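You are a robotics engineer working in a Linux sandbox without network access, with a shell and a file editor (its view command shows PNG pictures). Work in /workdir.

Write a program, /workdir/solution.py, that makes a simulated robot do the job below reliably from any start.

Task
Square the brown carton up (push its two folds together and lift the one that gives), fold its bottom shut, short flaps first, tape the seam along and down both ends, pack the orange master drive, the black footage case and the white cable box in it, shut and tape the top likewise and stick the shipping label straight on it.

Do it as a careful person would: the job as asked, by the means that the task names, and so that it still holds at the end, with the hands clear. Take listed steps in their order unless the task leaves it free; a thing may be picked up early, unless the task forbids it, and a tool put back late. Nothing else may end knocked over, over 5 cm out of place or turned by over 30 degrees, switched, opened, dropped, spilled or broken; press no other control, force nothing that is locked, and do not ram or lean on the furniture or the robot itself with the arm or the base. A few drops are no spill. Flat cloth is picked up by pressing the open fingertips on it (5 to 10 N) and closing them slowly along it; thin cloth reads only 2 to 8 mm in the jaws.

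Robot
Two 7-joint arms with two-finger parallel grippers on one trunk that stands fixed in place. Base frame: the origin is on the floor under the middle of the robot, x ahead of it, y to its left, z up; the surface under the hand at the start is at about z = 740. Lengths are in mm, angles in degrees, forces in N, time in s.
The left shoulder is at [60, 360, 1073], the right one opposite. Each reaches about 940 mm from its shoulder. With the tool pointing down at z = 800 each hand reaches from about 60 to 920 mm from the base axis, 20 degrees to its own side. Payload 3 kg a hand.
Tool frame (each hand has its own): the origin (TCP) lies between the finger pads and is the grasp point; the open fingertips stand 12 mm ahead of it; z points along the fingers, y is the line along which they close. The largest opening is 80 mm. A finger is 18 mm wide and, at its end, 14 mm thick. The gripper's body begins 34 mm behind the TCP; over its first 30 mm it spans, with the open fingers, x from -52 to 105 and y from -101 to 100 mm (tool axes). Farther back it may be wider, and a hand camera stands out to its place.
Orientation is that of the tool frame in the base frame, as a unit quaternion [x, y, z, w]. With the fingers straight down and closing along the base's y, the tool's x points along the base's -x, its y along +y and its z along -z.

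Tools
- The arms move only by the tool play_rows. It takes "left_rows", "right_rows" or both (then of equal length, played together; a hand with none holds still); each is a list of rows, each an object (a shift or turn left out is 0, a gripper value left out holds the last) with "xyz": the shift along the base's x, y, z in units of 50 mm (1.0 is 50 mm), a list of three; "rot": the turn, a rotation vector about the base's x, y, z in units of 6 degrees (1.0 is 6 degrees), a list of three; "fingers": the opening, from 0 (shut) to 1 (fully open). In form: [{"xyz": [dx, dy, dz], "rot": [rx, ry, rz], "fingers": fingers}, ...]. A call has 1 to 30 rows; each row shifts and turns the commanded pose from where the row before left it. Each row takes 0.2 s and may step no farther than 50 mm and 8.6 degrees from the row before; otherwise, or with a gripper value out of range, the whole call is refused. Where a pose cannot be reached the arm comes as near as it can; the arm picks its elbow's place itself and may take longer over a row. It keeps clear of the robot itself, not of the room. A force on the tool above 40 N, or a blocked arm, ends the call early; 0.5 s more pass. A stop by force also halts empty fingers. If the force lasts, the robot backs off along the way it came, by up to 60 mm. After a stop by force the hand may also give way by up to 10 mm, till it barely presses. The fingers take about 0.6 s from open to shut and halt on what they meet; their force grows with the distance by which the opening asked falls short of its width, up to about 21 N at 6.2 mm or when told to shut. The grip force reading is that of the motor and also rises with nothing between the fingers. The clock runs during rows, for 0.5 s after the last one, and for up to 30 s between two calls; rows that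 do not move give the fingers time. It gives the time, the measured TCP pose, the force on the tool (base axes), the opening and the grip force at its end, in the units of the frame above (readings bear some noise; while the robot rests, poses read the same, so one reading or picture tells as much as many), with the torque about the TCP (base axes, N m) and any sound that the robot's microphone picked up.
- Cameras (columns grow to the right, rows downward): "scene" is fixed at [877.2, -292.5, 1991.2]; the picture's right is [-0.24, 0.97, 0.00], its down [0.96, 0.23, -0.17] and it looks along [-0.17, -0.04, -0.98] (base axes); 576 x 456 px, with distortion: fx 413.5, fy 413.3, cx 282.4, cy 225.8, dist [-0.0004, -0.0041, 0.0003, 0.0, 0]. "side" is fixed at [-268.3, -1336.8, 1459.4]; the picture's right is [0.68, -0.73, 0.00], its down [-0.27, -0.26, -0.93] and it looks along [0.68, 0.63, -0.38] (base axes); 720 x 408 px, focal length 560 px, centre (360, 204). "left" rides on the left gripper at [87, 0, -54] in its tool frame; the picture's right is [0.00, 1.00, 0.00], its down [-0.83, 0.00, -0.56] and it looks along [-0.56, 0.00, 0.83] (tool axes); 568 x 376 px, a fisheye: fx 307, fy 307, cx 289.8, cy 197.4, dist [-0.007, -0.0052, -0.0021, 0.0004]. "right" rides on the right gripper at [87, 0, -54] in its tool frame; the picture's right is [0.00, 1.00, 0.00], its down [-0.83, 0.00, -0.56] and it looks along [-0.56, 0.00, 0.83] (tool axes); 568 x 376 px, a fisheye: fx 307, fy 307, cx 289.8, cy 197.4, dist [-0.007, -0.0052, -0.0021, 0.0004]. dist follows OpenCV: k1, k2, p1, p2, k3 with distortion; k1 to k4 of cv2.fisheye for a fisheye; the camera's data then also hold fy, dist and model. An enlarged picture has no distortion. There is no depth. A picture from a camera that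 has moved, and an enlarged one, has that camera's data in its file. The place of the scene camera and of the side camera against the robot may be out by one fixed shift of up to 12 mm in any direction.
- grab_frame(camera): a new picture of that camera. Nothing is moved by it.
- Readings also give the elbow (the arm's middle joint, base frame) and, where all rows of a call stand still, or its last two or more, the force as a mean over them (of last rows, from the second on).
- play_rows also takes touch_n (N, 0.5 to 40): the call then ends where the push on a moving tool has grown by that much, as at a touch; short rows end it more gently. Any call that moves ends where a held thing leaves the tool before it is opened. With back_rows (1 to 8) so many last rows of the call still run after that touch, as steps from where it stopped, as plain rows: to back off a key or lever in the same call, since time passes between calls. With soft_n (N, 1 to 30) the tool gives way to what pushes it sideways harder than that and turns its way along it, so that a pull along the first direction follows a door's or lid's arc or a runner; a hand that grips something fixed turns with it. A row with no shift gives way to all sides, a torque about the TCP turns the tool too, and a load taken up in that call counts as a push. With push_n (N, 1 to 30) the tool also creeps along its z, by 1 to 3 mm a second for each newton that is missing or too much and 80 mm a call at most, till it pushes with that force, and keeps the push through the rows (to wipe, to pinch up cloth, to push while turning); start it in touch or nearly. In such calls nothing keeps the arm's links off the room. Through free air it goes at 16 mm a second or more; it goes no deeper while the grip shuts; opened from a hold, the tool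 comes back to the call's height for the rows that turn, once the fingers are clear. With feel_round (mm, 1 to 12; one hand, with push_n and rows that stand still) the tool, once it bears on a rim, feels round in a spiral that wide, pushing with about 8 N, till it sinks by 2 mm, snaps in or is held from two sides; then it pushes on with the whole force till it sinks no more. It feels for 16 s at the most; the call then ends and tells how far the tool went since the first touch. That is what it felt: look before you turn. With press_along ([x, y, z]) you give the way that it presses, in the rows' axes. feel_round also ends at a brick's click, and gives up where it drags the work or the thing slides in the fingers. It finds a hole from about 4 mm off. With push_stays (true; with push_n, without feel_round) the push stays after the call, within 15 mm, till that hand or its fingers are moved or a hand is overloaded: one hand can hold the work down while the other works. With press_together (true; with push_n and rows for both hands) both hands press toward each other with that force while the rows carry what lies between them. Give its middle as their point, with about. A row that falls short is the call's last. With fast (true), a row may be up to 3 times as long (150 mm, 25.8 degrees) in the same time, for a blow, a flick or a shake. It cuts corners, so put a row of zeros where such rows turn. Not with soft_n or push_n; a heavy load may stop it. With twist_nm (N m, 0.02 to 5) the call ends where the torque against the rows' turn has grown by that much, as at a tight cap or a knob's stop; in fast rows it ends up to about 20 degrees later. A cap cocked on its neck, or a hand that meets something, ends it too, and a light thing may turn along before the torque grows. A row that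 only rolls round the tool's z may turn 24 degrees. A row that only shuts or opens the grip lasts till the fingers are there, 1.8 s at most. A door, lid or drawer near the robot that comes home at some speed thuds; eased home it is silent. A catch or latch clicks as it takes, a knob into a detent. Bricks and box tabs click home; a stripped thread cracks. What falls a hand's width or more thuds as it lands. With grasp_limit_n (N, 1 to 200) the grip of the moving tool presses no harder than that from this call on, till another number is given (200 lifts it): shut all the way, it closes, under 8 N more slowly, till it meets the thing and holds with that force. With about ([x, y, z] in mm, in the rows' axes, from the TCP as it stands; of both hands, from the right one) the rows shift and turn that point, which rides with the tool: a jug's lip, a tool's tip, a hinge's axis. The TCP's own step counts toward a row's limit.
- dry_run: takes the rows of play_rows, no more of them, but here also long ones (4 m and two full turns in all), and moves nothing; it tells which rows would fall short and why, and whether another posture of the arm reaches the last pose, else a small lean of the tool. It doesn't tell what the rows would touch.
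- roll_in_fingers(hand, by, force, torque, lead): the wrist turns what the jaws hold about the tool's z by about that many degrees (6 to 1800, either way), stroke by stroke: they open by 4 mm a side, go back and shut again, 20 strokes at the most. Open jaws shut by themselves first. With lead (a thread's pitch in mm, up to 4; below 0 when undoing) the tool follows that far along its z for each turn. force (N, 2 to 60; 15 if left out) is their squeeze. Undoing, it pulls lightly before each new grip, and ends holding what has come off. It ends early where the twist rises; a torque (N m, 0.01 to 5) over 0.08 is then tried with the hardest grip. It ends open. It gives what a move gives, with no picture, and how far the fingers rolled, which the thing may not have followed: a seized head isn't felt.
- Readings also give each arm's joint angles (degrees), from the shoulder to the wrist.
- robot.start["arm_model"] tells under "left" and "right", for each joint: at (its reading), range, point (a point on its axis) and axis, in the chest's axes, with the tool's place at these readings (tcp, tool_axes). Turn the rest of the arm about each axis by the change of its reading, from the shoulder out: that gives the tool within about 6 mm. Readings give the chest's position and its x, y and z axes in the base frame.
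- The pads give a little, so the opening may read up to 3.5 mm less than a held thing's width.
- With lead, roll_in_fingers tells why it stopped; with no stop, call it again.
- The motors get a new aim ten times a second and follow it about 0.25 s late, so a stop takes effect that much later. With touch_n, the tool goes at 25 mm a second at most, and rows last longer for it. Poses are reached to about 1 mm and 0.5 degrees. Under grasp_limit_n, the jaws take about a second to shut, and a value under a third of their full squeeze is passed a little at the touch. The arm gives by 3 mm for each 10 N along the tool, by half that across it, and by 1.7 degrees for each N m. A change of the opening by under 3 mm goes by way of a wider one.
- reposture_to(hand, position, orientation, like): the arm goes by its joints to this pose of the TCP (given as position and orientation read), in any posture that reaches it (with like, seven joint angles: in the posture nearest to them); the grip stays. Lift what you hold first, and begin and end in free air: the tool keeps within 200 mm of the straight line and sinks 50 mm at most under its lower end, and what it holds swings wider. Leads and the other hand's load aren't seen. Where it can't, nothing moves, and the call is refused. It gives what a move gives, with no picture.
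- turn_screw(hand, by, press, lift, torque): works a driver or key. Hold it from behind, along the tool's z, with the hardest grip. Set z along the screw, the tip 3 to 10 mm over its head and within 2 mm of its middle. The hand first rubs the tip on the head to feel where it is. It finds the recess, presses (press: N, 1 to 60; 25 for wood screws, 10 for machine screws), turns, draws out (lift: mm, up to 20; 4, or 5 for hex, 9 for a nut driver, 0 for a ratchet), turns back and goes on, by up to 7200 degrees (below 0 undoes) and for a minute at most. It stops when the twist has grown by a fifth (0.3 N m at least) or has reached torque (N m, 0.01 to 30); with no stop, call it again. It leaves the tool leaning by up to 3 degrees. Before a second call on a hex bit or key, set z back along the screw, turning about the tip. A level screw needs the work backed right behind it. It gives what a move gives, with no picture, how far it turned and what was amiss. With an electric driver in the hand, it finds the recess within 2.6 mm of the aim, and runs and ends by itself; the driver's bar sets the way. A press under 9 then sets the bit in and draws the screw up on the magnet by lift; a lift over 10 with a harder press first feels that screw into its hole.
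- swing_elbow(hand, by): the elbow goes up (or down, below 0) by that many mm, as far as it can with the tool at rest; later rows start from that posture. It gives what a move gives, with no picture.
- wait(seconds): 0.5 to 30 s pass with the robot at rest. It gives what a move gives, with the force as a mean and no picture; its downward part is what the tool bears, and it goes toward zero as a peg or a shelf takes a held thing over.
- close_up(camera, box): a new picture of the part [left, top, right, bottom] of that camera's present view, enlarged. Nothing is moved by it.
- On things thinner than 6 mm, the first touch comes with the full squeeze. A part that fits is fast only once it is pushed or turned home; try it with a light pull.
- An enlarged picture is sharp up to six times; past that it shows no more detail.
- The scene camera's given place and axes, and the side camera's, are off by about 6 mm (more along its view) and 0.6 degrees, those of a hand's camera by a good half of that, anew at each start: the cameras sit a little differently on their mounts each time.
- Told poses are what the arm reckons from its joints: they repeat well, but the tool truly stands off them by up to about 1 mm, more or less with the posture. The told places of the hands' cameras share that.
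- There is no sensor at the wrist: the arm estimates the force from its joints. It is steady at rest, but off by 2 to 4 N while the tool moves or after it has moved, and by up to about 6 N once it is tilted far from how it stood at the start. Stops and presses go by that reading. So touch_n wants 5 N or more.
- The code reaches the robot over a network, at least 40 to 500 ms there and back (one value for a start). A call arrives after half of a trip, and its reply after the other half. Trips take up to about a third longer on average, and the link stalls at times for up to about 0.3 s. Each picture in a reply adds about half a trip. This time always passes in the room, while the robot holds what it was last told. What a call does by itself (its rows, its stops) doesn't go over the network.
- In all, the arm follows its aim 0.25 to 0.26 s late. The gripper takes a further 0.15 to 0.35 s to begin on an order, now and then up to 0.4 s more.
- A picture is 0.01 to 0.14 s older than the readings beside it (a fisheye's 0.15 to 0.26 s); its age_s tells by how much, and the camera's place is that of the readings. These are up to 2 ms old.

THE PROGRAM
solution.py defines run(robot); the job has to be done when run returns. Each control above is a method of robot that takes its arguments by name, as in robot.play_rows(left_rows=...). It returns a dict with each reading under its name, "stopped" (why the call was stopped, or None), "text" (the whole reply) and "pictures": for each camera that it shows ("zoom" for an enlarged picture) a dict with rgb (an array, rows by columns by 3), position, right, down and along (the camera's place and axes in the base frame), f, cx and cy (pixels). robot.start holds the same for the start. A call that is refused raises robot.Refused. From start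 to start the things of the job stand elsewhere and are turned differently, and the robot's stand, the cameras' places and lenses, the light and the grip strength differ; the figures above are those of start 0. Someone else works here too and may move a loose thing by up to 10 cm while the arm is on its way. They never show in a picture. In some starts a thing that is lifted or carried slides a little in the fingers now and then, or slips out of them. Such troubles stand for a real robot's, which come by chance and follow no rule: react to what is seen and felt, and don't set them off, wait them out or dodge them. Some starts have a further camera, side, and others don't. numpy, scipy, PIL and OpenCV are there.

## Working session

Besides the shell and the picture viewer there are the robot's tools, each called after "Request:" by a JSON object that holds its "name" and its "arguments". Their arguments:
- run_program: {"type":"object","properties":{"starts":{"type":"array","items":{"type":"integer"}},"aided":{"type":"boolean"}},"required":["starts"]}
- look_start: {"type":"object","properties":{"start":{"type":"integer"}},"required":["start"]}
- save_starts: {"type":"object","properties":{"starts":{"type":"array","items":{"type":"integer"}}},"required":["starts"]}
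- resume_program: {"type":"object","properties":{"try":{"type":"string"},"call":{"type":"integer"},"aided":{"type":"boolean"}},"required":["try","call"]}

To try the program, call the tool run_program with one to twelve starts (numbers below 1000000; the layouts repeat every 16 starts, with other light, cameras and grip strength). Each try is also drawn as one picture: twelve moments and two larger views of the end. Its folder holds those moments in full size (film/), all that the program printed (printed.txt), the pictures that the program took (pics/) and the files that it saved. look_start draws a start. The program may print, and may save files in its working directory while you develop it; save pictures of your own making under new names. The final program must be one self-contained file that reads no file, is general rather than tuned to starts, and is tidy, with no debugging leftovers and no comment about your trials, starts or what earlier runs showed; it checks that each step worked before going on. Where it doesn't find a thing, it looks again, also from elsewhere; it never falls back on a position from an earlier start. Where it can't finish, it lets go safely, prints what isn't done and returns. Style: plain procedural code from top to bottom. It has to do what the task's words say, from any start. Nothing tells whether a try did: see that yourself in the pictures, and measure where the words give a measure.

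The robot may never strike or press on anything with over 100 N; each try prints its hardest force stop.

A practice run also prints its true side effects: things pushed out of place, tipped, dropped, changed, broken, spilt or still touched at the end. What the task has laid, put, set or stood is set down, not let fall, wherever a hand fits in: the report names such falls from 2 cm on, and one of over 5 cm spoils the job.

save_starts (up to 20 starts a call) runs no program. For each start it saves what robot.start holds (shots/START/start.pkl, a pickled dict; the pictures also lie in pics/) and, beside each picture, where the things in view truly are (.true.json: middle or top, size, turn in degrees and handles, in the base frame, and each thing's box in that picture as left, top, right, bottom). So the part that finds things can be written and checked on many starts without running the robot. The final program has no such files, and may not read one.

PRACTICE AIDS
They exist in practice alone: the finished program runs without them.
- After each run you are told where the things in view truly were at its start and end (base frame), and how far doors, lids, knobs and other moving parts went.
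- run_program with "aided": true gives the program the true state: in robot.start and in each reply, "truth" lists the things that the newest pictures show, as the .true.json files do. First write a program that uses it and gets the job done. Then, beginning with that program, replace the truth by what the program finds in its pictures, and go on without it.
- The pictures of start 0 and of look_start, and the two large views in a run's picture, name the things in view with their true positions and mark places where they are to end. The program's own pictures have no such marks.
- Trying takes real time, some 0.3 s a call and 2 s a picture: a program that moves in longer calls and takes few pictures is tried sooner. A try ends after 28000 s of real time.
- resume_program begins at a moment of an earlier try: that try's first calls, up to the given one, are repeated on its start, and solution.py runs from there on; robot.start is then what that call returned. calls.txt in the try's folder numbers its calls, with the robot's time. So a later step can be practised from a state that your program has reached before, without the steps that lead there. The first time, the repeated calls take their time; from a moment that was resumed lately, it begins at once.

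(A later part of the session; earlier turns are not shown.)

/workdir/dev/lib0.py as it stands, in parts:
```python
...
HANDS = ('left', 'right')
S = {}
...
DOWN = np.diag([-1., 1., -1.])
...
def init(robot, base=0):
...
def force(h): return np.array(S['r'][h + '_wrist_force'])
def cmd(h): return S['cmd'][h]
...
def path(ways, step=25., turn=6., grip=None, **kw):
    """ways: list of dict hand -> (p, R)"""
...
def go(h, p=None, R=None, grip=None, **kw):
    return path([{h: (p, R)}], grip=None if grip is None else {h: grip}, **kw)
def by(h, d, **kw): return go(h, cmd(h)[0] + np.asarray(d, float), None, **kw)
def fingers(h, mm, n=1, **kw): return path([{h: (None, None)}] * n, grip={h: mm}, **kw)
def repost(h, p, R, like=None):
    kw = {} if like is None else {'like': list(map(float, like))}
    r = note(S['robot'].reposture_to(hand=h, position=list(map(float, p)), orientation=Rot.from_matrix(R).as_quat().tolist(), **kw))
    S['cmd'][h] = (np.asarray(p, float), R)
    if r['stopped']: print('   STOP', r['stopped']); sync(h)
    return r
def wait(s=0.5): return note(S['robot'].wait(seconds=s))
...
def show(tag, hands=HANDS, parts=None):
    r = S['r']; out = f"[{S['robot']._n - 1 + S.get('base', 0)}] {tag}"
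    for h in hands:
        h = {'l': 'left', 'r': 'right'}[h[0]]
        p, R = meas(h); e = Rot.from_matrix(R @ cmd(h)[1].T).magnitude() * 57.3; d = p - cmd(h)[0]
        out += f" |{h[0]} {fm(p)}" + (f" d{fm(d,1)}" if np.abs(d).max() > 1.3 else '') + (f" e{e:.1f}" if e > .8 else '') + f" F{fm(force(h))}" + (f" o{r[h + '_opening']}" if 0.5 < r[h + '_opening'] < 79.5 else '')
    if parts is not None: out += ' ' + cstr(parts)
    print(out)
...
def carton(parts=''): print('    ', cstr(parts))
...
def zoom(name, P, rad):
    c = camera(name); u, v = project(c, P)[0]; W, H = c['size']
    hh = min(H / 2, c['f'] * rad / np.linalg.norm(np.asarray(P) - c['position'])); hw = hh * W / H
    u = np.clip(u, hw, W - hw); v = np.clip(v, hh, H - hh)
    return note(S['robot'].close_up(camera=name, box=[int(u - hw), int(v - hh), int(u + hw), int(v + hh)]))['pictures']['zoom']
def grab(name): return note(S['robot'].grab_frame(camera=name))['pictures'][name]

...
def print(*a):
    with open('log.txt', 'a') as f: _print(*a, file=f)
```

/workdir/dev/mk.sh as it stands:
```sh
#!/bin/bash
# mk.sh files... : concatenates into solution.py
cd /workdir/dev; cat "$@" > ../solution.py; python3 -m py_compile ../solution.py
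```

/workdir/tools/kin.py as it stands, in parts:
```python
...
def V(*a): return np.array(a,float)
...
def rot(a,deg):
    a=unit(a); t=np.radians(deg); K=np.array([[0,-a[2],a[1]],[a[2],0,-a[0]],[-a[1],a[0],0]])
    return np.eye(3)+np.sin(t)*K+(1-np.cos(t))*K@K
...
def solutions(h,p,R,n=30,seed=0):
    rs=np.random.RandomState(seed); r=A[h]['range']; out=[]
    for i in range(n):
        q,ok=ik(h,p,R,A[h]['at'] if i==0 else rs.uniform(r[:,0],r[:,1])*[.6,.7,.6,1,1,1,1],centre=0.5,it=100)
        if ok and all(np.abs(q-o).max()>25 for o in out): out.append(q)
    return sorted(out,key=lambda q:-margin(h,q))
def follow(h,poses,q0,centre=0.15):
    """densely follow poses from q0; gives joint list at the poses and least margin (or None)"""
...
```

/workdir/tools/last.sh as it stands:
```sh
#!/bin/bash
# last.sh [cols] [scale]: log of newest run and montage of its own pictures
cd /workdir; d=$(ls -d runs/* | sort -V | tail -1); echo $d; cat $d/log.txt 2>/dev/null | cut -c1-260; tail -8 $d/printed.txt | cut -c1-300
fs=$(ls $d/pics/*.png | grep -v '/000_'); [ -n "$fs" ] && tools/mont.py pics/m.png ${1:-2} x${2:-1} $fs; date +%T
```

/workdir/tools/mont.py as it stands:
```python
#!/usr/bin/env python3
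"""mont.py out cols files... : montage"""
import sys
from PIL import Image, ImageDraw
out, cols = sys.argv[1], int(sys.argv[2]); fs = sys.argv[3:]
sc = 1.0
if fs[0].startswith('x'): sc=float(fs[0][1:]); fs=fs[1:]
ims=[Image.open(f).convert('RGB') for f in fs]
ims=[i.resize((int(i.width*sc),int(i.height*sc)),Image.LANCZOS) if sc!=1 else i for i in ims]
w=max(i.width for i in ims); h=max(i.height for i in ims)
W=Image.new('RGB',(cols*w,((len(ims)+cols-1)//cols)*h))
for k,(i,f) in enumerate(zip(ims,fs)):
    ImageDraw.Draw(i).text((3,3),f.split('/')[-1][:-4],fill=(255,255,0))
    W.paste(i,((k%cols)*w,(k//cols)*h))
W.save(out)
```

```bash
cd /workdir && cat > /tmp/k1.py <<'EOF'
import sys; sys.path.insert(0,'/workdir/tools')
from kin import *
for h,s in (('left',1),('right',-1)):
  for cam,lean in ((1,45),(1,55),(-1,65),(-1,75),(-1,90)):
    for a0 in (-45,-30,-15):
      res=[]
      for cx,cy in ((595,-310),(595,-200)):
        B=rot(X,-lean*s)@rot(Z,-90*s*cam)@DOWN
        mid=(V(cx,cy+s*130,920),rot(Y,a0+45)@B)
        best=(-1,None)
        for q in solutions(h,*mid,n=8):
            o1,w1=follow(h,[(V(cx,cy+s*130,830),rot(Y,a0)@B)],q)
            o2,w2=follow(h,[(V(cx,cy+s*130,830),rot(Y,a0+90)@B)],q)
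            if w1 is not None and w2 is not None and min(w1,w2)>best[0]: best=(round(min(w1,w2)),q)
        res.append(best)
      print(h,cam,lean,a0,res)
EOF
time python3 /tmp/k1.py
```

```text
left 1 45 -45 [(15, array([  43.,   39.,   -1.,   93.,   68.,   35., -101.])), (15, array([  37.,   29.,   -3.,  108.,   72.,   39., -113.]))]
left 1 45 -30 [(26, array([ 40.,  42.,  -2.,  86.,  64.,  50., -88.])), (30, array([ 36.,  32.,  -6., 102.,  66.,  54., -98.]))]
left 1 45 -15 [(-1, None), (31, array([ 33.,  37.,  -7.,  94.,  64.,  68., -86.]))]
left 1 55 -45 [(10, array([  17.,   43.,   31.,   95.,   65.,   25., -111.])), (9, array([  31.,   29.,    1.,  108.,   84.,   44., -125.]))]
left 1 55 -30 [(20, array([ 18.,  44.,  26.,  91.,  60.,  38., -95.])), (26, array([  31.,   32.,   -2.,  104.,   77.,   55., -108.]))]
left 1 55 -15 [(25, array([ 18.,  47.,  23.,  85.,  58.,  50., -81.])), (36, array([ 10.,  37.,  20., 100.,  62.,  56., -90.]))]
left -1 65 -45 [(24, array([16., 44., 30., 95., 82., 32., 52.])), (32, array([ 34.,  31.,  -5., 109.,  96.,  54.,  46.]))]
left -1 65 -30 [(10, array([22., 43., 20., 92., 81., 43., 70.])), (18, array([ 34.,  33.,  -7., 106.,  91.,  62.,  63.]))]
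left -1 65 -15 [(-1, None), (5, array([ 18.,  36.,  10., 102.,  80.,  62.,  79.]))]
left -1 75 -45 [(33, array([ 7., 49., 39., 95., 88., 35., 40.])), (40, array([ 24.,  33.,   4., 109., 101.,  60.,  38.]))]
left -1 75 -30 [(19, array([ 9., 48., 35., 93., 85., 41., 59.])), (25, array([ 23.,  34.,   4., 107.,  97.,  63.,  55.]))]
left -1 75 -15 [(5, array([13., 48., 29., 91., 85., 48., 75.])), (10, array([  4.,  39.,  25., 105.,  85.,  57.,  71.]))]
left -1 90 -45 [(32, array([ 0., 56., 44., 94., 94., 46., 28.])), (40, array([-10.,  47.,  41., 108.,  93.,  56.,  27.]))]
left -1 90 -30 [(32, array([ 0., 57., 45., 94., 94., 45., 43.])), (37, array([-11.,  47.,  41., 108.,  93.,  56.,  42.]))]
left -1 90 -15 [(21, array([-0., 57., 45., 94., 93., 45., 58.])), (22, array([-11.,  48.,  42., 108.,  92.,  55.,  57.]))]
right 1 45 -45 [(22, array([  92.,  -59., -105.,  120.,  -15.,   57.,  -96.])), (24, array([  98.,  -59., -104.,  127.,  -17.,   45.,  -87.]))]
right 1 45 -30 [(31, array([ -37.,   27.,   19.,  109.,   30.,   76., -118.])), (26, array([ -32.,   23.,   24.,  117.,   36.,   68., -114.]))]
right 1 45 -15 [(29, array([ -34.,   33.,   16.,   99.,   26.,   89., -105.])), (37, array([  -3.,   28.,   -9.,  106.,   42.,   87., -108.]))]
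right 1 55 -45 [(21, array([  92.,  -61., -108.,  117.,   -6.,   59., -104.])), (19, array([  98.,  -60., -105.,  126.,   -5.,   46.,  -98.]))]
right 1 55 -30 [(33, array([ -41.,   30.,   20.,  107.,   36.,   81., -121.])), (28, array([ -36.,   26.,   25.,  116.,   43.,   71., -119.]))]
right 1 55 -15 [(33, array([ -12.,   35.,  -14.,   98.,   46.,   99., -115.])), (41, array([  -4.,   30.,  -11.,  107.,   51.,   90., -112.]))]
right -1 65 -45 [(45, array([-12.,  30., -17., 110.,  60.,  92.,  33.])), (47, array([ 19.,  29., -38., 118.,  74.,  92.,  32.]))]
right -1 65 -30 [(36, array([ -7.,  35., -22., 104.,  58., 100.,  47.])), (36, array([ 20.,  34., -40., 113.,  72.,  99.,  47.]))]
right -1 65 -15 [(22, array([ -1.,  41., -30.,  97.,  60., 110.,  59.])), (21, array([  6.,  33., -24., 108.,  64.,  99.,  63.]))]
right -1 75 -45 [(45, array([-16.,  35., -15., 106.,  64., 101.,  32.])), (48, array([-10.,  29.,  -8., 117.,  70.,  90.,  32.]))]
right -1 75 -30 [(35, array([-12.,  38., -18., 103.,  63., 105.,  46.])), (34, array([ -7.,  31., -12., 113.,  68.,  95.,  47.]))]
right -1 75 -15 [(21, array([ -7.,  42., -25.,  99.,  65., 112.,  59.])), (21, array([ -1.,  34., -19., 110.,  69., 101.,  61.]))]
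right -1 90 -45 [(45, array([-23.,  42.,  -9., 102.,  68., 111.,  31.])), (51, array([-16.,  36.,  -4., 113.,  74., 102.,  29.]))]
right -1 90 -30 [(34, array([-21.,  42., -11., 101.,  70., 113.,  46.])), (36, array([-15.,  36.,  -6., 113.,  75., 103.,  44.]))]
right -1 90 -15 [(20, array([-17.,  43., -16., 101.,  72., 115.,  60.])), (22, array([-11.,  36.,  -9., 113.,  76., 104.,  59.]))]
real	0m12.038s
user	0m12.181s
sys	0m0.040s
```

```bash
cd /workdir && tail -3 runs/015_start2/calls.txt | cut -c1-150; cat > dev/e1.py <<'EOF'
SIDE={'left':1,'right':-1}
def run(robot):
    init(robot,55); t0=time.time()
    c0=V(584,-342,830)
    def st(c,phi,out,a0=-45,up=30):
        return {h:(c+rot(Y,phi)@V(0,s*(138.3+out),up),rot(Y,a0+phi)@rot(X,-65*s)@rot(Z,90*s)@DOWN) for h,s in SIDE.items()}
    by('right',(0,-20,120)); by('left',(0,60,120))
    w=st(c0+V(0,0,190),0,60)
    repost('right',*w['right'],like=[-12,30,-17,110,60,92,-10]); repost('left',*w['left'],like=[25,35,10,100,90,45,5]); show('re'); print(S['r']['left_joint angles'],S['r']['right_joint angles'])
    path([st(c0,0,40)]); show('beside')
    for o in (10,3,0,-2,-3):
        path([st(c0,0,o)],step=4); grab('side'); show(f'o {o}',parts='rw')
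    path([st(c0+V(0,0,40),0,-3)],step=10); show('lift',parts='rw')
    path([st(c0+V(0,0,100),45,-3)],step=10,turn=4); show('45',parts='rw'); zoom('side',(580,-330,900),220)
    path([st(c0+V(10,40,70),90,-3)],step=10,turn=4); show('90',parts='rw')
    for z in (56,52,50):
        path([st(c0+V(10,40,z),90,-3)],step=4); show('down',parts='rw ftf btf ltf rtf')
    path([st(c0+V(10,40,50),90,30)],step=4); show('rel',parts='')
    zoom('side',(580,-330,900),220); carton(); print(S['r']['left_joint angles'],S['r']['right_joint angles'])
EOF
dev/mk.sh lib0.py e1.py
```

```text
53 83.0 s play_rows
54 88.7 s wait
55 88.8 s close_up
```

Request:
{"name": "resume_program", "arguments": {"try": "015_start2", "call": 55, "aided": true}}

```text
start 2: the program ran to its end; ended at 121 s after 25 calls; force stops 2, the hardest at 45 N; side effects: none; picture: runs/016_start2/film.png
truly, at the start (base frame, mm): brown carton middle [580.0, -185.0, 746.0], turned -90.0 degrees; orange master drive middle [479.0, 10.0, 755.0], turned -115.0 degrees; brown carton inside top [535.0, -185.0, 832.0], turned -90.0 degrees; black footage case middle [448.0, 135.0, 756.0], turned 100.0 degrees; white cable box middle [568.0, 217.0, 759.0], turned 79.0 degrees; shipping label middle [685.0, 40.0, 819.0], turned -90.0 degrees; brown carton back bottom flap middle [486.0, -355.0, 756.0], turned to 0.0 degrees (shut 90.0, open 0.0); brown carton back wall middle [580.0, -355.0, 756.0], turned to 178.0 degrees (shut 90.0, open 0.0); brown carton right bottom flap middle [490.0, -390.0, 749.0], turned to -0.0 degrees (shut 90.0, open 0.0); green packing mat middle [595.0, -270.0, 742.0], turned -90.0 degrees; brown carton front bottom flap middle [486.0, -185.0, 746.0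], turned to 0.0 degrees (shut 90.0, open 0.0); brown carton right wall middle [580.0, -390.0, 749.0], turned to 2.0 degrees (shut 90.0, open 0.0); brown carton left bottom flap middle [490.0, -150.0, 753.0], turned to 0.0 degrees (shut 90.0, open 0.0); brown carton left wall middle [580.0, -150.0, 753.0], turned to 2.0 degrees (shut 90.0, open 0.0); brown carton back top flap middle [674.0, -355.0, 756.0], turned to 0.0 degrees (shut 90.0, open 0.0); label feeder middle [711.0, 40.0, 781.0], turned -90.0 degrees
truly, at the end (base frame, mm): brown carton middle [507.0, -302.0, 880.0], turned -91.0 degrees; orange master drive middle [479.0, 10.0, 755.0], turned -115.0 degrees; brown carton inside top [594.0, -303.0, 925.0], turned -91.0 degrees; black footage case middle [448.0, 135.0, 756.0], turned 100.0 degrees; white cable box middle [568.0, 217.0, 759.0], turned 79.0 degrees; shipping label middle [685.0, 40.0, 819.0], turned -90.0 degrees; brown carton left wall middle [596.0, -181.0, 880.0], turned to 90.5 degrees (shut 90.0, open 0.0); brown carton right wall middle [592.0, -424.0, 880.0], turned to 90.5 degrees (shut 90.0, open 0.0); brown carton left top flap middle [596.0, -181.0, 791.0], turned to 0.0 degrees (shut 90.0, open 0.0); brown carton right top flap middle [592.0, -424.0, 791.0], turned to 0.0 degrees (shut 90.0, open 0.0); brown carton left bottom flap middle [596.0, -181.0, 970.0], turned to 0.0 degrees (shut 90.0, open 0.0); brown carton right bottom flap middle [592.0, -424.0, 970.0], turned to 0.0 degrees (shut 90.0, open 0.0); red tape gun middle [604.0, -616.0, 773.0], turned 10.0 degrees; brown carton back wall middle [681.0, -303.0, 880.0], turned to 89.5 degrees (shut 90.0, open 0.0); green packing mat middle [595.0, -270.0, 742.0],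 turned -90.0 degrees; brown carton back top flap middle [681.0, -303.0, 787.0], turned to 0.1 degrees (shut 90.0, open 0.0)
truly, parts that move: brown carton back bottom flap turns from 90 (shut) to 0 (open) degrees: 0 at the start, 0 to 0 on the way, 0 at the end; brown carton back wall turns from 90 (shut) to 0 (open) degrees: 178 at the start, 45 to 178 on the way, 89.5 at the end; brown carton right bottom flap turns from 90 (shut) to 0 (open) degrees: -0 at the start, -0 to -0 on the way, 0 at the end; brown carton front bottom flap turns from 90 (shut) to 0 (open) degrees: 0 at the start, 0 to 0.8 on the way, 0.8 at the end; brown carton right wall turns from 90 (shut) to 0 (open) degrees: 2 at the start, 2 to 135 on the way, 90.5 at the end; brown carton left bottom flap turns from 90 (shut) to 0 (open) degrees: 0 at the start, 0 to 0 on the way, 0 at the end; brown carton left wall turns from 90 (shut) to 0 (open) degrees: 2 at the start, 2 to 135 on the way, 90.5 at the end; brown carton back top flap turns from 90 (shut) to 0 (open) degrees: 0 at the start, 0 to 0.1 on the way, 0.1 at the end
```

```bash
cd /workdir && tools/last.sh 3 0.7
```

```text
runs/016_start2
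[60] re |l 584,-144,1050 F1,3,0 |r 584,-540,1050 F-6,4,-0 o21.1
[16.9, 22.5, 27.4, 106.6, 115.9, 26.8, -6.3] [-19.7, 19.0, -21.6, 111.1, 67.9, 99.1, -2.9]
[61] beside |l 584,-164,859 F1,3,1 |r 584,-521,860 F-7,5,2 o21.1
[63] o 10 |l 584,-194,859 F1,2,1 |r 584,-490,860 F-6,2,1 o21.1 C 584,-313,746 y-90 t0 rw=74 
[65] o 3 |l 583,-201,860 F1,3,1 |r 584,-484,860 F-5,2,2 o21.4 C 583,-313,746 y-90 t0 rw=76 
[67] o 0 |l 584,-202,860 d0.4,2.2,-0.2 F1,8,1 |r 584,-483,860 d0.4,-2.8,0.3 F-6,-1,2 o21.4 C 584,-314,746 y-90 t0 rw=76 
[69] o -2 |l 585,-202,860 d0.6,3.2,-0.4 F0,10,2 |r 584,-483,860 d0.0,-4.4,0.4 F-4,-4,3 o21.4 C 584,-314,746 y-90 t0 rw=76 
[71] o -3 |l 585,-202,860 d0.6,4.3,-0.3 F0,12,2 |r 584,-482,860 d0.2,-4.9,0.5 F-5,-5,3 o21.4 C 584,-314,746 y-90 t0 rw=77 
[72] lift |l 585,-204,899 d0.7,2.2,-0.8 F2,8,-1 |r 584,-481,900 d-0.5,-3.6,0.0 F-5,-2,-1 o21.4 C 584,-342,782 y-90 t0 rw=90 
[73] 45 |l 607,-204,951 d1.9,2.4,-0.5 F1,9,-0 |r 606,-481,952 d0.3,-3.3,0.8 F-5,-2,-0 o21.4 C 525,-343,866 y-91 t44 rw=91 
[75] 90 |l 626,-165,900 d1.6,2.1,-0.4 F0,8,1 |r 624,-441,901 d0.2,-3.7,0.6 F-3,-3,2 o21.1 C 508,-302,893 y-91 t87 rw=91 
[76] down |l 626,-165,886 d2.1,1.7,-0.3 F2,8,2 |r 625,-441,886 d1.2,-3.8,0.0 F-3,-2,3 o21.1 C 508,-303,880 y-91 t87 btf=0 ltf=0 rtf=0 rw=91 
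[77] down |l 626,-165,881 d2.0,1.9,-0.6 F2,8,2 |r 625,-442,882 d0.9,-4.2,-0.2 F-3,-2,2 o21.4 C 508,-302,880 y-91 t89 btf=0 ltf=0 rtf=0 rw=91 
[78] down |l 626,-165,880 d2.1,2.0,0.5 F1,8,4 |r 625,-441,881 d0.6,-3.8,0.8 F-3,-1,4 o21.1 C 508,-302,880 y-91 t90 btf=0 ltf=0 rtf=0 rw=91 
[79] rel |l 625,-135,880 F0,4,1 |r 625,-471,880 F-4,5,2 o21.1 C 507,-302,880 y-91 t90 btf=0 bw=90 lbf=0 ltf=0 lw=90 rbf=0 rtf=0 rw=90 
     C 507,-302,880 y-91 t90 btf=0 bw=90 lbf=0 ltf=0 lw=90 rbf=0 rtf=0 rw=90 
[15.1, 53.8, 18.8, 82.1, 71.0, 61.9, 98.5] [-14.0, 54.2, -18.8, 77.6, 55.7, 115.4, 76.8]
13:48:10
```

View /workdir/pics/m.png

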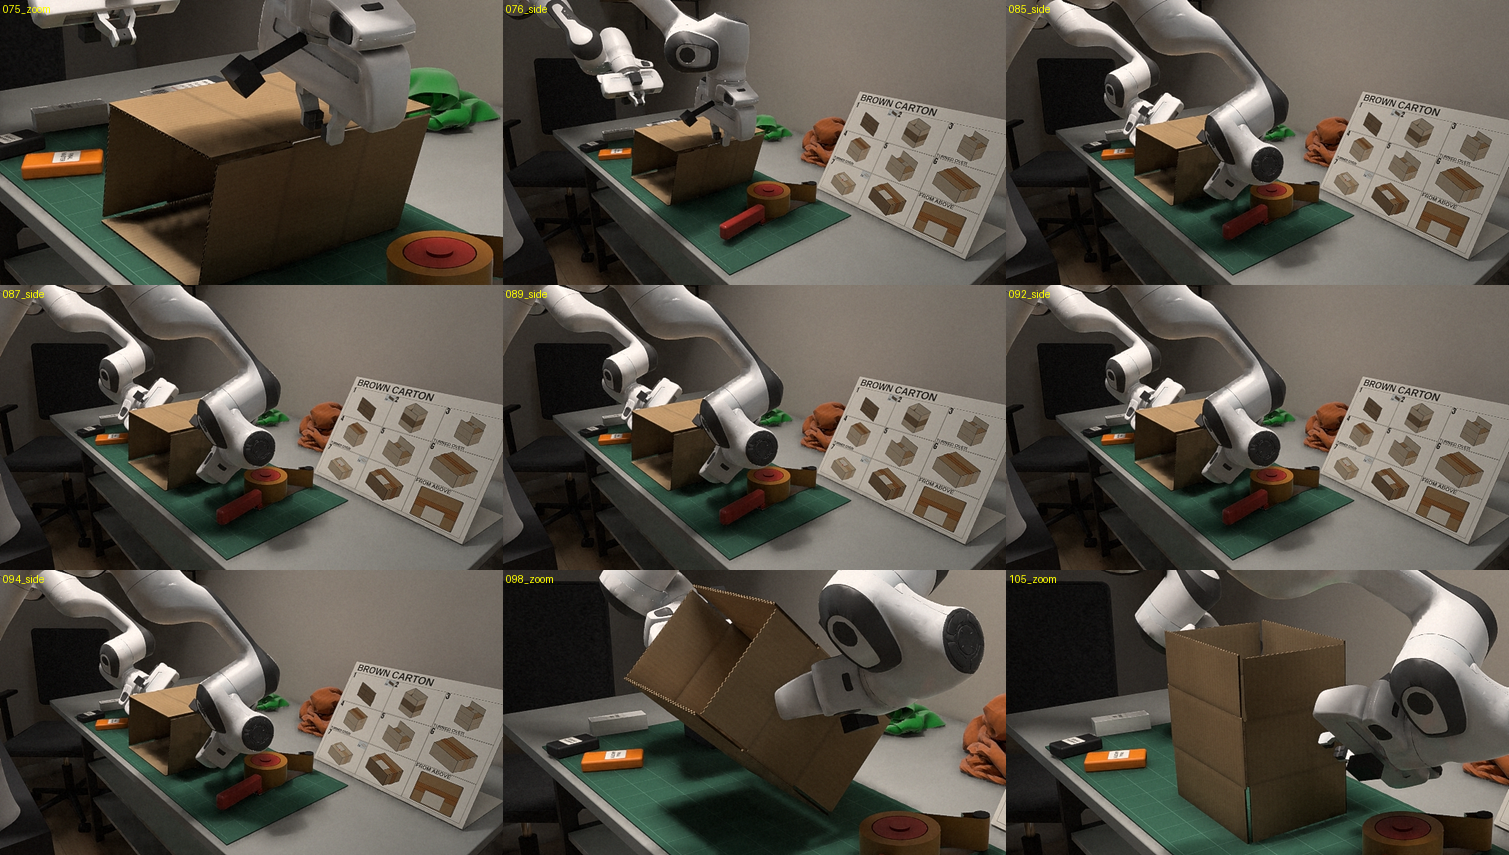

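```bash
cd /workdir
cat > dev/e1.py <<'EOF'
SIDE={'left':1,'right':-1}
def run(robot):
    init(robot,79); t0=time.time()
    c0=V(594,-303,927)
    path([{h:(cmd(h)[0]+V(0,s*30,120),None) for h,s in SIDE.items()}],grip={'left':0,'right':0})
    def st(h,a,r=50,ln=20,off=0):
        s=SIDE[h]; R=rot(X,-ln*s)@DOWN; t=np.radians(a)
        P=c0+V(29+2*s,s*(121.8-r*np.sin(t)+(2+off)*np.cos(t)),r*np.cos(t)+(2+off)*np.sin(t))
        n=V(0,s*np.cos(t),np.sin(t)); sup=max(-n@(R@V(0,y,0)) for y in(-14,14))
        return (P+n*sup-R@V(0,0,12),R)
    for h in HANDS: p,R=st(h,0,off=20); repost(h,p+V(0,0,80),R,like=[0,20,0,100,0,60,0])
    show('re'); print(S['r']['left_joint angles'],S['r']['right_joint angles'])
    path([{h:st(h,0,off=20) for h in HANDS}])
    path([{h:st(h,a) for h in HANDS} for a in (0,20,40)],step=6); zoom('side',(580,-330,900),220); show('40',parts='rw lbf rbf btf')
    path([{h:st(h,a,40) for h in HANDS} for a in (60,90)],step=6); zoom('side',(580,-330,900),220); show('90',parts='rw lbf rbf btf')
    path([{h:st(h,a,40) for h in HANDS} for a in (60,30,0)],step=10); grab('scene'); show('back',parts='rw lbf rbf btf')
    wait(5); carton('lbf rbf')
    h='right'
    path([{h:st(h,a,40,0)} for a in (30,60,90)],step=10)
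    for a in (100,110,120,130,140):
        r=go(h,*st(h,a,45,0),step=3,touch_n=6); show(f'{a}','r',parts='rw rbf btf')
        if r['stopped']: break
    zoom('side',(580,-330,900),220)
    path([{h:st(h,a,40,0)} for a in (90,60,30,0)],step=10); grab('scene'); show('back',parts='rw lbf rbf btf')
    wait(10); carton('lbf rbf')
EOF
dev/mk.sh lib0.py e1.py
```

```text
(no output)
```

Request:
{"name": "resume_program", "arguments": {"try": "016_start2", "call": 79, "aided": true}}

```text
start 2: the program ran to its end; ended at 161 s after 18 calls; force stops 0; side effects: none; picture: runs/017_start2/film.png
truly, at the start (base frame, mm): brown carton middle [580.0, -185.0, 746.0], turned -90.0 degrees; orange master drive middle [479.0, 10.0, 755.0], turned -115.0 degrees; brown carton inside top [535.0, -185.0, 832.0], turned -90.0 degrees; black footage case middle [448.0, 135.0, 756.0], turned 100.0 degrees; white cable box middle [568.0, 217.0, 759.0], turned 79.0 degrees; shipping label middle [685.0, 40.0, 819.0], turned -90.0 degrees; brown carton back bottom flap middle [486.0, -355.0, 756.0], turned to 0.0 degrees (shut 90.0, open 0.0); brown carton back wall middle [580.0, -355.0, 756.0], turned to 178.0 degrees (shut 90.0, open 0.0); brown carton right bottom flap middle [490.0, -390.0, 749.0], turned to -0.0 degrees (shut 90.0, open 0.0); green packing mat middle [595.0, -270.0, 742.0], turned -90.0 degrees; brown carton front bottom flap middle [486.0, -185.0, 746.0], turned to 0.0 degrees (shut 90.0, open 0.0); brown carton right wall middle [580.0, -390.0, 749.0], turned to 2.0 degrees (shut 90.0, open 0.0); brown carton left bottom flap middle [490.0, -150.0, 753.0], turned to 0.0 degrees (shut 90.0, open 0.0); brown carton left wall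 middle [580.0, -150.0, 753.0], turned to 2.0 degrees (shut 90.0, open 0.0); brown carton back top flap middle [674.0, -355.0, 756.0], turned to 0.0 degrees (shut 90.0, open 0.0); label feeder middle [711.0, 40.0, 781.0], turned -90.0 degrees
truly, at the end (base frame, mm): brown carton middle [506.0, -298.0, 880.0], turned -91.0 degrees; orange master drive middle [479.0, 10.0, 755.0], turned -115.0 degrees; brown carton inside top [593.0, -300.0, 925.0], turned -91.0 degrees; black footage case middle [448.0, 135.0, 756.0], turned 100.0 degrees; white cable box middle [568.0, 217.0, 759.0], turned 79.0 degrees; shipping label middle [685.0, 40.0, 819.0], turned -90.0 degrees; brown carton left bottom flap middle [594.0, -206.0, 962.0], turned to 37.0 degrees (shut 90.0, open 0.0); brown carton right bottom flap middle [592.0, -391.0, 956.0], turned to 47.6 degrees (shut 90.0, open 0.0); brown carton right wall middle [591.0, -423.0, 880.0], turned to 88.7 degrees (shut 90.0, open 0.0); brown carton left wall middle [595.0, -180.0, 880.0], turned to 88.7 degrees (shut 90.0, open 0.0); brown carton back bottom flap middle [680.0, -305.0, 974.0], turned to 0.0 degrees (shut 90.0, open 0.0); brown carton back wall middle [680.0, -305.0, 880.0], turned to 91.3 degrees (shut 90.0, open 0.0); brown carton front bottom flap middle [507.0, -298.0, 974.0], turned to 0.8 degrees (shut 90.0, open 0.0); brown carton right top flap middle [591.0, -423.0, 791.0], turned to 0.0 degrees (shut 90.0, open 0.0); brown carton left top flap middle [595.0, -180.0, 791.0], turned to 0.0 degrees (shut 90.0, open 0.0); brown carton back top flap middle [679.0, -305.0, 787.0], turned to 0.3 degrees (shut 90.0, open 0.0)
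truly, parts that move: brown carton back bottom flap turns from 90 (shut) to 0 (open) degrees: 0 at the start, 0 to 0 on the way, 0 at the end; brown carton back wall turns from 90 (shut) to 0 (open) degrees: 178 at the start, 89.1 to 178 on the way, 91.3 at the end; brown carton right bottom flap turns from 90 (shut) to 0 (open) degrees: -0 at the start, -0 to 89.3 on the way, 47.6 at the end; brown carton front bottom flap turns from 90 (shut) to 0 (open) degrees: 0 at the start, 0 to 0.8 on the way, 0.8 at the end; brown carton right wall turns from 90 (shut) to 0 (open) degrees: 2 at the start, 2 to 90.9 on the way, 88.7 at the end; brown carton left bottom flap turns from 90 (shut) to 0 (open) degrees: 0 at the start, 0 to 75.1 on the way, 37 at the end; brown carton left wall turns from 90 (shut) to 0 (open) degrees: 2 at the start, 2 to 90.9 on the way, 88.7 at the end; brown carton back top flap turns from 90 (shut) to 0 (open) degrees: 0 at the start, -0.2 to 0.3 on the way, 0.3 at the end
```

```bash
cd /workdir && tools/last.sh 3 0.7
```

```text
runs/017_start2
[83] re |l 625,-142,1068 F0,1,0 |r 621,-464,1068 F-2,1,-1
[32.4, 31.8, 8.2, 78.4, 13.0, 58.0, 33.1] [-16.1, 7.2, -0.1, 109.7, 20.2, 70.1, -24.6]
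[86] 40 |l 626,-199,982 d1.1,2.9,-0.6 F0,8,0 |r 621,-406,982 d-0.1,-2.8,-0.2 F-2,-5,1 C 512,-302,880 y-91 t87 btf=0 lbf=41 rbf=41 rw=90 
[88] 90 |l 626,-217,951 d0.7,0.2,6.3 F-0,2,8 |r 622,-389,949 d0.8,-0.1,4.2 F-0,-0,9 C 508,-303,880 y-91 t90 btf=0 lbf=75 rbf=80 rw=90 
[90] back |l 625,-162,977 F1,2,0 |r 621,-444,978 F-1,2,-0 C 508,-303,880 y-91 t90 btf=-0 lbf=37 rbf=39 rw=90 
     C 508,-303,880 y-91 t90 lbf=37 rbf=39 
   STOP row 3 (right hand): the force on the tool changed by as much as 
[93] 100 |r 621,-380,942 F-0,1,5 C 507,-289,880 y-91 t90 btf=0 rbf=89 rw=89 
[96] back |l 625,-162,978 F0,2,1 |r 621,-444,976 d-0.1,-2.9,-2.9 F0,2,1 C 506,-298,880 y-91 t90 btf=0 lbf=37 rbf=48 rw=89 
     C 506,-298,880 y-91 t90 lbf=37 rbf=48 
13:50:47
```

View /workdir/pics/m.png

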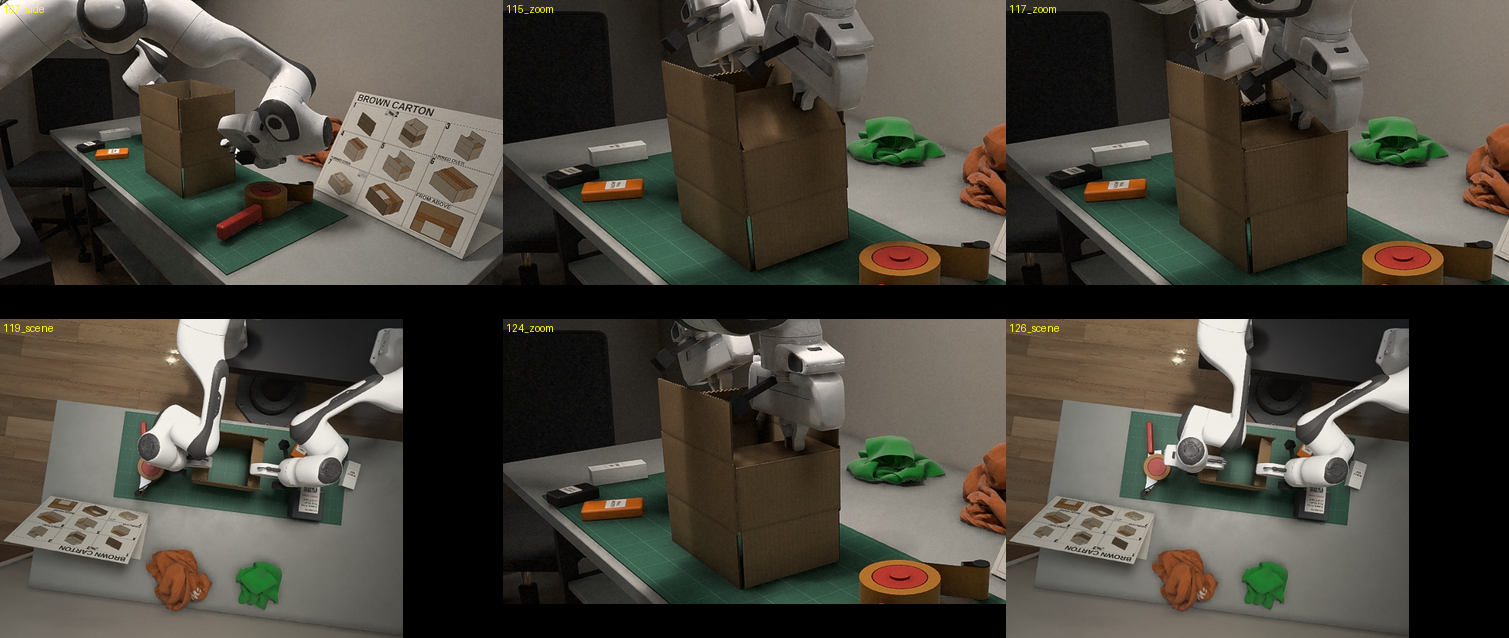

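```bash
cd /workdir
cat > dev/e1.py <<'EOF'
SIDE={'left':1,'right':-1}
def run(robot):
    init(robot,88); t0=time.time()
    c0=V(594,-303,927)
    def st(h,a,r=50,ln=20,off=0):
        s=SIDE[h]; R=rot(X,-ln*s)@DOWN; t=np.radians(a)
        P=c0+V(29+2*s,s*(121.8-r*np.sin(t)+(2+off)*np.cos(t)),r*np.cos(t)+(2+off)*np.sin(t))
        n=V(0,s*np.cos(t),np.sin(t)); sup=max(-n@(R@V(0,y,0)) for y in(-14,14))
        return (P+n*sup-R@V(0,0,12),R)
    for a in (100,110,120,130,140,150):
        r=path([{h:st(h,a,46,20,-6) for h in HANDS}],step=3); grab('scene'); show(f'{a}',parts='rw lbf rbf btf fbf bbf')
        if r['stopped'] or force('left')[2]>20: break
    zoom('side',(580,-330,900),220); grab('right')
    path([{h:(cmd(h)[0]+V(0,0,60),None) for h in HANDS}],step=10); grab('scene'); show('back',parts='rw lbf rbf btf'); grab('right')
    wait(20); carton('lbf rbf')
EOF
dev/mk.sh lib0.py e1.py; cat > tools/last.sh <<'EOF'
#!/bin/bash
# last.sh [cols] [scale] [regex]: log of newest run and montage of its own pictures
cd /workdir; d=$(ls -d runs/* | sort -V | tail -1); echo $d; cat $d/log.txt 2>/dev/null | cut -c1-260; tail -8 $d/printed.txt | cut -c1-300
fs=$(ls $d/pics/*.png | sort -V | grep -v '/000_' | grep -E "${3:-.}"); [ -n "$fs" ] && tools/mont.py pics/m.png ${1:-2} x${2:-1} $fs; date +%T
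EOF
```

```text
(no output)
```

Request:
{"name": "resume_program", "arguments": {"try": "017_start2", "call": 88, "aided": true}}

```text
start 2: the program ran to its end; ended at 168 s after 19 calls; force stops 0; side effects: parcel left bottom is still touched; parcel back bottom is still touched; parcel right bottom is still touched; picture: runs/018_start2/film.png
truly, at the start (base frame, mm): brown carton middle [580.0, -185.0, 746.0], turned -90.0 degrees; orange master drive middle [479.0, 10.0, 755.0], turned -115.0 degrees; brown carton inside top [535.0, -185.0, 832.0], turned -90.0 degrees; black footage case middle [448.0, 135.0, 756.0], turned 100.0 degrees; white cable box middle [568.0, 217.0, 759.0], turned 79.0 degrees; shipping label middle [685.0, 40.0, 819.0], turned -90.0 degrees; brown carton back bottom flap middle [486.0, -355.0, 756.0], turned to 0.0 degrees (shut 90.0, open 0.0); brown carton back wall middle [580.0, -355.0, 756.0], turned to 178.0 degrees (shut 90.0, open 0.0); brown carton right bottom flap middle [490.0, -390.0, 749.0], turned to -0.0 degrees (shut 90.0, open 0.0); green packing mat middle [595.0, -270.0, 742.0], turned -90.0 degrees; brown carton front bottom flap middle [486.0, -185.0, 746.0], turned to 0.0 degrees (shut 90.0, open 0.0); brown carton right wall middle [580.0, -390.0, 749.0], turned to 2.0 degrees (shut 90.0, open 0.0); brown carton left bottom flap middle [490.0, -150.0, 753.0], turned to 0.0 degrees (shut 90.0, open 0.0); brown carton left wall middle [580.0, -150.0, 753.0], turned to 2.0 degrees (shut 90.0, open 0.0); brown carton back top flap middle [674.0, -355.0, 756.0], turned to 0.0 degrees (shut 90.0, open 0.0); label feeder middle [711.0, 40.0, 781.0], turned -90.0 degrees
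truly, at the end (base frame, mm): brown carton middle [508.0, -300.0, 913.0], turned -91.0 degrees; orange master drive middle [479.0, 10.0, 755.0], turned -115.0 degrees; brown carton inside top [592.0, -301.0, 962.0], turned -91.0 degrees; black footage case middle [448.0, 135.0, 756.0], turned 100.0 degrees; white cable box middle [568.0, 217.0, 759.0], turned 79.0 degrees; shipping label middle [685.0, 40.0, 819.0], turned -90.0 degrees; brown carton left bottom flap middle [595.0, -206.0, 931.0], turned to 140.1 degrees (shut 90.0, open 0.0); brown carton right bottom flap middle [593.0, -396.0, 929.0], turned to 142.5 degrees (shut 90.0, open 0.0); brown carton right wall middle [593.0, -422.0, 917.0], turned to 90.2 degrees (shut 90.0, open 0.0); brown carton left wall middle [596.0, -179.0, 917.0], turned to 90.2 degrees (shut 90.0, open 0.0); brown carton back wall middle [682.0, -301.0, 921.0], turned to 89.8 degrees (shut 90.0, open 0.0); brown carton back bottom flap middle [677.0, -301.0, 1015.0], turned to -0.3 degrees (shut 90.0, open 0.0); brown carton left top flap middle [601.0, -179.0, 828.0], turned to 0.0 degrees (shut 90.0, open 0.0); brown carton right top flap middle [598.0, -422.0, 827.0], turned to 0.0 degrees (shut 90.0, open 0.0); brown carton front bottom flap middle [504.0, -300.0, 1007.0], turned to 0.8 degrees (shut 90.0, open 0.0); brown carton back top flap middle [687.0, -301.0, 828.0], turned to -1.1 degrees (shut 90.0, open 0.0)
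truly, parts that move: brown carton back bottom flap turns from 90 (shut) to 0 (open) degrees: 0 at the start, -0.3 to 0 on the way, -0.3 at the end; brown carton back wall turns from 90 (shut) to 0 (open) degrees: 178 at the start, 89.5 to 178 on the way, 89.8 at the end; brown carton right bottom flap turns from 90 (shut) to 0 (open) degrees: -0 at the start, -0 to 158.9 on the way, 142.5 at the end; brown carton front bottom flap turns from 90 (shut) to 0 (open) degrees: 0 at the start, 0 to 0.8 on the way, 0.8 at the end; brown carton right wall turns from 90 (shut) to 0 (open) degrees: 2 at the start, 2 to 90.5 on the way, 90.2 at the end; brown carton left bottom flap turns from 90 (shut) to 0 (open) degrees: 0 at the start, 0 to 143.6 on the way, 140.1 at the end; brown carton left wall turns from 90 (shut) to 0 (open) degrees: 2 at the start, 2 to 90.5 on the way, 90.2 at the end; brown carton back top flap turns from 90 (shut) to 0 (open) degrees: 0 at the start, -1.2 to 0.1 on the way, -1.1 at the end
```

```bash
cd /workdir && tools/last.sh 3 0.7 'zoom|right'
```

```text
runs/018_start2
[91] 100 |l 625,-223,932 d0.4,0.3,-1.3 F2,4,7 |r 621,-384,932 F-1,-2,7 C 508,-303,880 y-91 t90 bbf=0 btf=-0 fbf=1 lbf=114 rbf=110 rw=90 
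[93] 110 |l 625,-223,926 d-0.1,-0.6,-1.5 F2,3,7 |r 621,-384,926 d-0.3,-0.5,-1.4 F-1,-1,8 C 508,-303,880 y-91 t90 bbf=0 btf=-0 fbf=1 lbf=123 rbf=119 rw=90 
[95] 120 |l 624,-221,920 d-0.5,-1.1,-1.3 F-0,2,7 |r 621,-386,919 d-0.1,0.0,-1.9 F-1,1,7 C 508,-303,880 y-91 t90 bbf=0 btf=-0 fbf=1 lbf=131 rbf=129 rw=90 
[97] 130 |l 625,-219,913 d-0.3,-1.4,-2.1 F1,1,7 |r 620,-388,913 d-0.6,0.1,-1.8 F0,1,7 C 507,-303,880 y-91 t90 bbf=0 btf=-0 fbf=1 lbf=141 rbf=137 rw=90 
[99] 140 |l 624,-218,911 d-0.9,-4.5,2.5 F3,-6,12 |r 621,-390,910 d-0.2,2.4,0.7 F-2,6,11 C 507,-303,880 y-91 t90 bbf=0 btf=-0 fbf=1 lbf=143 rbf=142 rw=90 
[101] 150 |l 623,-217,911 d-2.3,-8.6,7.5 F3,-17,18 |r 621,-391,906 d-0.3,6.3,3.1 F-2,14,18 C 506,-303,880 y-91 t90 bbf=0 btf=-1 fbf=1 lbf=144 rbf=159 rw=90 
[105] back |l 623,-212,956 d-2.2,-3.0,-7.5 F0,-3,0 |r 620,-394,957 d-0.8,2.9,-6.0 F-2,7,0 C 508,-300,914 y-91 t87 btf=-1 lbf=141 rbf=143 rw=90 
     C 508,-300,913 y-91 t87 lbf=140 rbf=142 
13:52:44
```

View /workdir/pics/m.png

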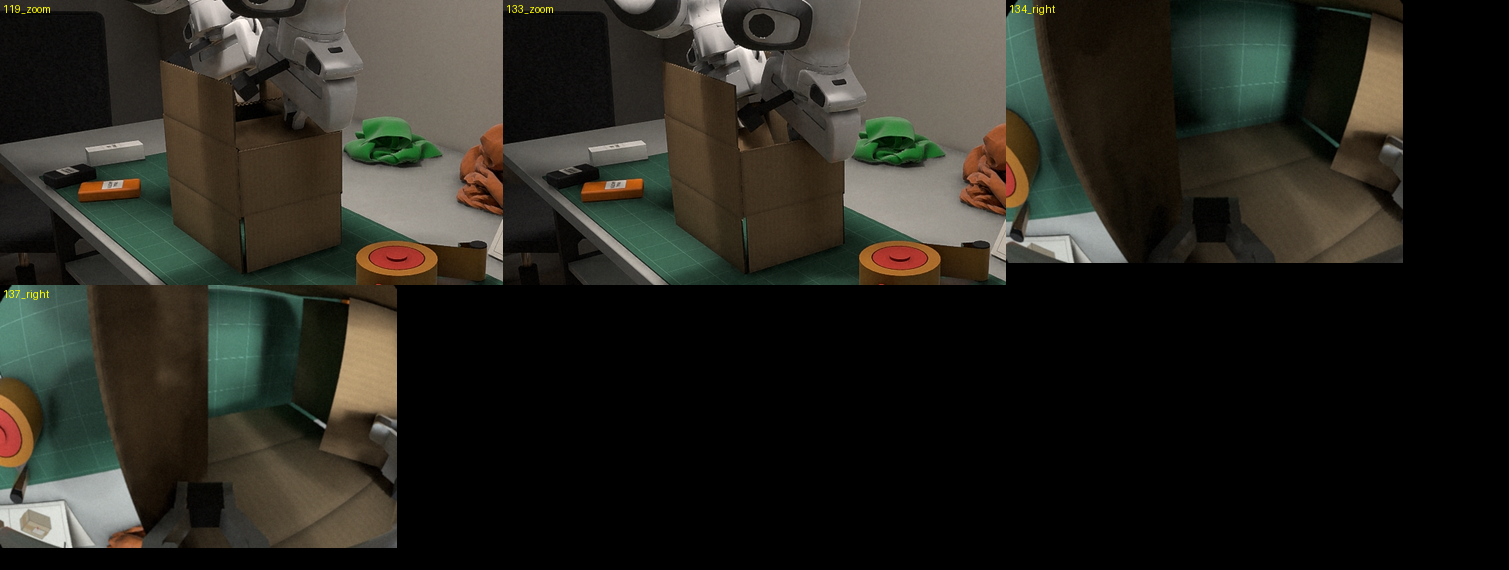

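```bash
cd /workdir
cat > dev/e1.py <<'EOF'
SIDE={'left':1,'right':-1}
def run(robot):
    init(robot,95); t0=time.time()
    c0=V(594,-303,927)
    def st(h,a,r=50,ln=20,off=0):
        s=SIDE[h]; R=rot(X,-ln*s)@DOWN; t=np.radians(a)
        P=c0+V(29+2*s,s*(121.8-r*np.sin(t)+(2+off)*np.cos(t)),r*np.cos(t)+(2+off)*np.sin(t))
        n=V(0,s*np.cos(t),np.sin(t)); sup=max(-n@(R@V(0,y,0)) for y in(-14,14))
        return (P+n*sup-R@V(0,0,12),R)
    path([{h:st(h,a,46,20,0) for h in HANDS} for a in (110,90,70)],step=5)
    path([{h:(cmd(h)[0]+V(0,SIDE[h]*20,130),None) for h in HANDS}]); by('left',(0,150,30)); grab('scene'); show('back',parts='rw lbf rbf btf')
    c=V(595,-303,0); R=rot(Z,-91)@DOWN; p=c+V(-87,1.5,996)
    go('right',p+V(0,0,80),R,grip=50); go('right',p); fingers('right',0); show('pinch','r','rw')
    c2=V(620,-290,0)
    path([{'right':(c+(c2-c)*k/6+rot(Z,91*k/6)@(p-c)+V(0,0,1),rot(Z,91*k/6)@R)} for k in range(1,7)],step=15); zoom('side',(580,-330,900),220); show('turned','r','rw fbf lbf rbf')
    fingers('right',50); by('right',(0,0,60)); grab('scene'); show('rel','r','rw fbf lbf rbf')
    c0=V(620,-290,931)
    def lg(h,a,r=45,ln=30,off=0):
        s=SIDE[h]; R=rot(X,-ln*s)@rot(Z,-90*s)@DOWN; t=np.radians(a)
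        P=c0+V(0,s*(86.8-r*np.sin(t)+(2+off)*np.cos(t)),r*np.cos(t)+(2+off)*np.sin(t))
        n=V(0,s*np.cos(t),np.sin(t)); sup=max(-n@(R@V(x,0,0)) for x in(-9,9))
        return (P+n*sup-R@V(0,0,12),R)
    path([{h:(lg(h,0,65,30,25)[0]+V(0,0,80),lg(h,0)[1]) for h in HANDS},{h:lg(h,0,65,30,25) for h in HANDS}],grip={'left':80,'right':80}); show('at')
    path([{h:lg(h,a,65,30,-3) for h in HANDS} for a in (0,20,40)],step=6); zoom('side',(580,-330,900),220); show('40',parts='rw fbf bbf lbf rbf')
    for a,r in ((60,55),(80,45),(90,45),(100,45),(110,45),(120,45),(130,45)):
        r=path([{h:lg(h,a,r,30,-3) for h in HANDS}],step=4); grab('side'); show(f'{a}',parts='rw lbf rbf fbf bbf')
        if r['stopped'] or force('left')[2]>22: break
    zoom('side',(580,-330,900),220)
    path([{h:lg(h,b,45,30,0) for h in HANDS} for b in range(a-10,20,-20)],step=6)
    path([{h:(cmd(h)[0]+V(0,SIDE[h]*100,80),None) for h in HANDS}]); zoom('scene',(620,-290,900),200); zoom('side',(580,-330,900),220); carton()
EOF
dev/mk.sh lib0.py e1.py
```

```text
(no output)
```

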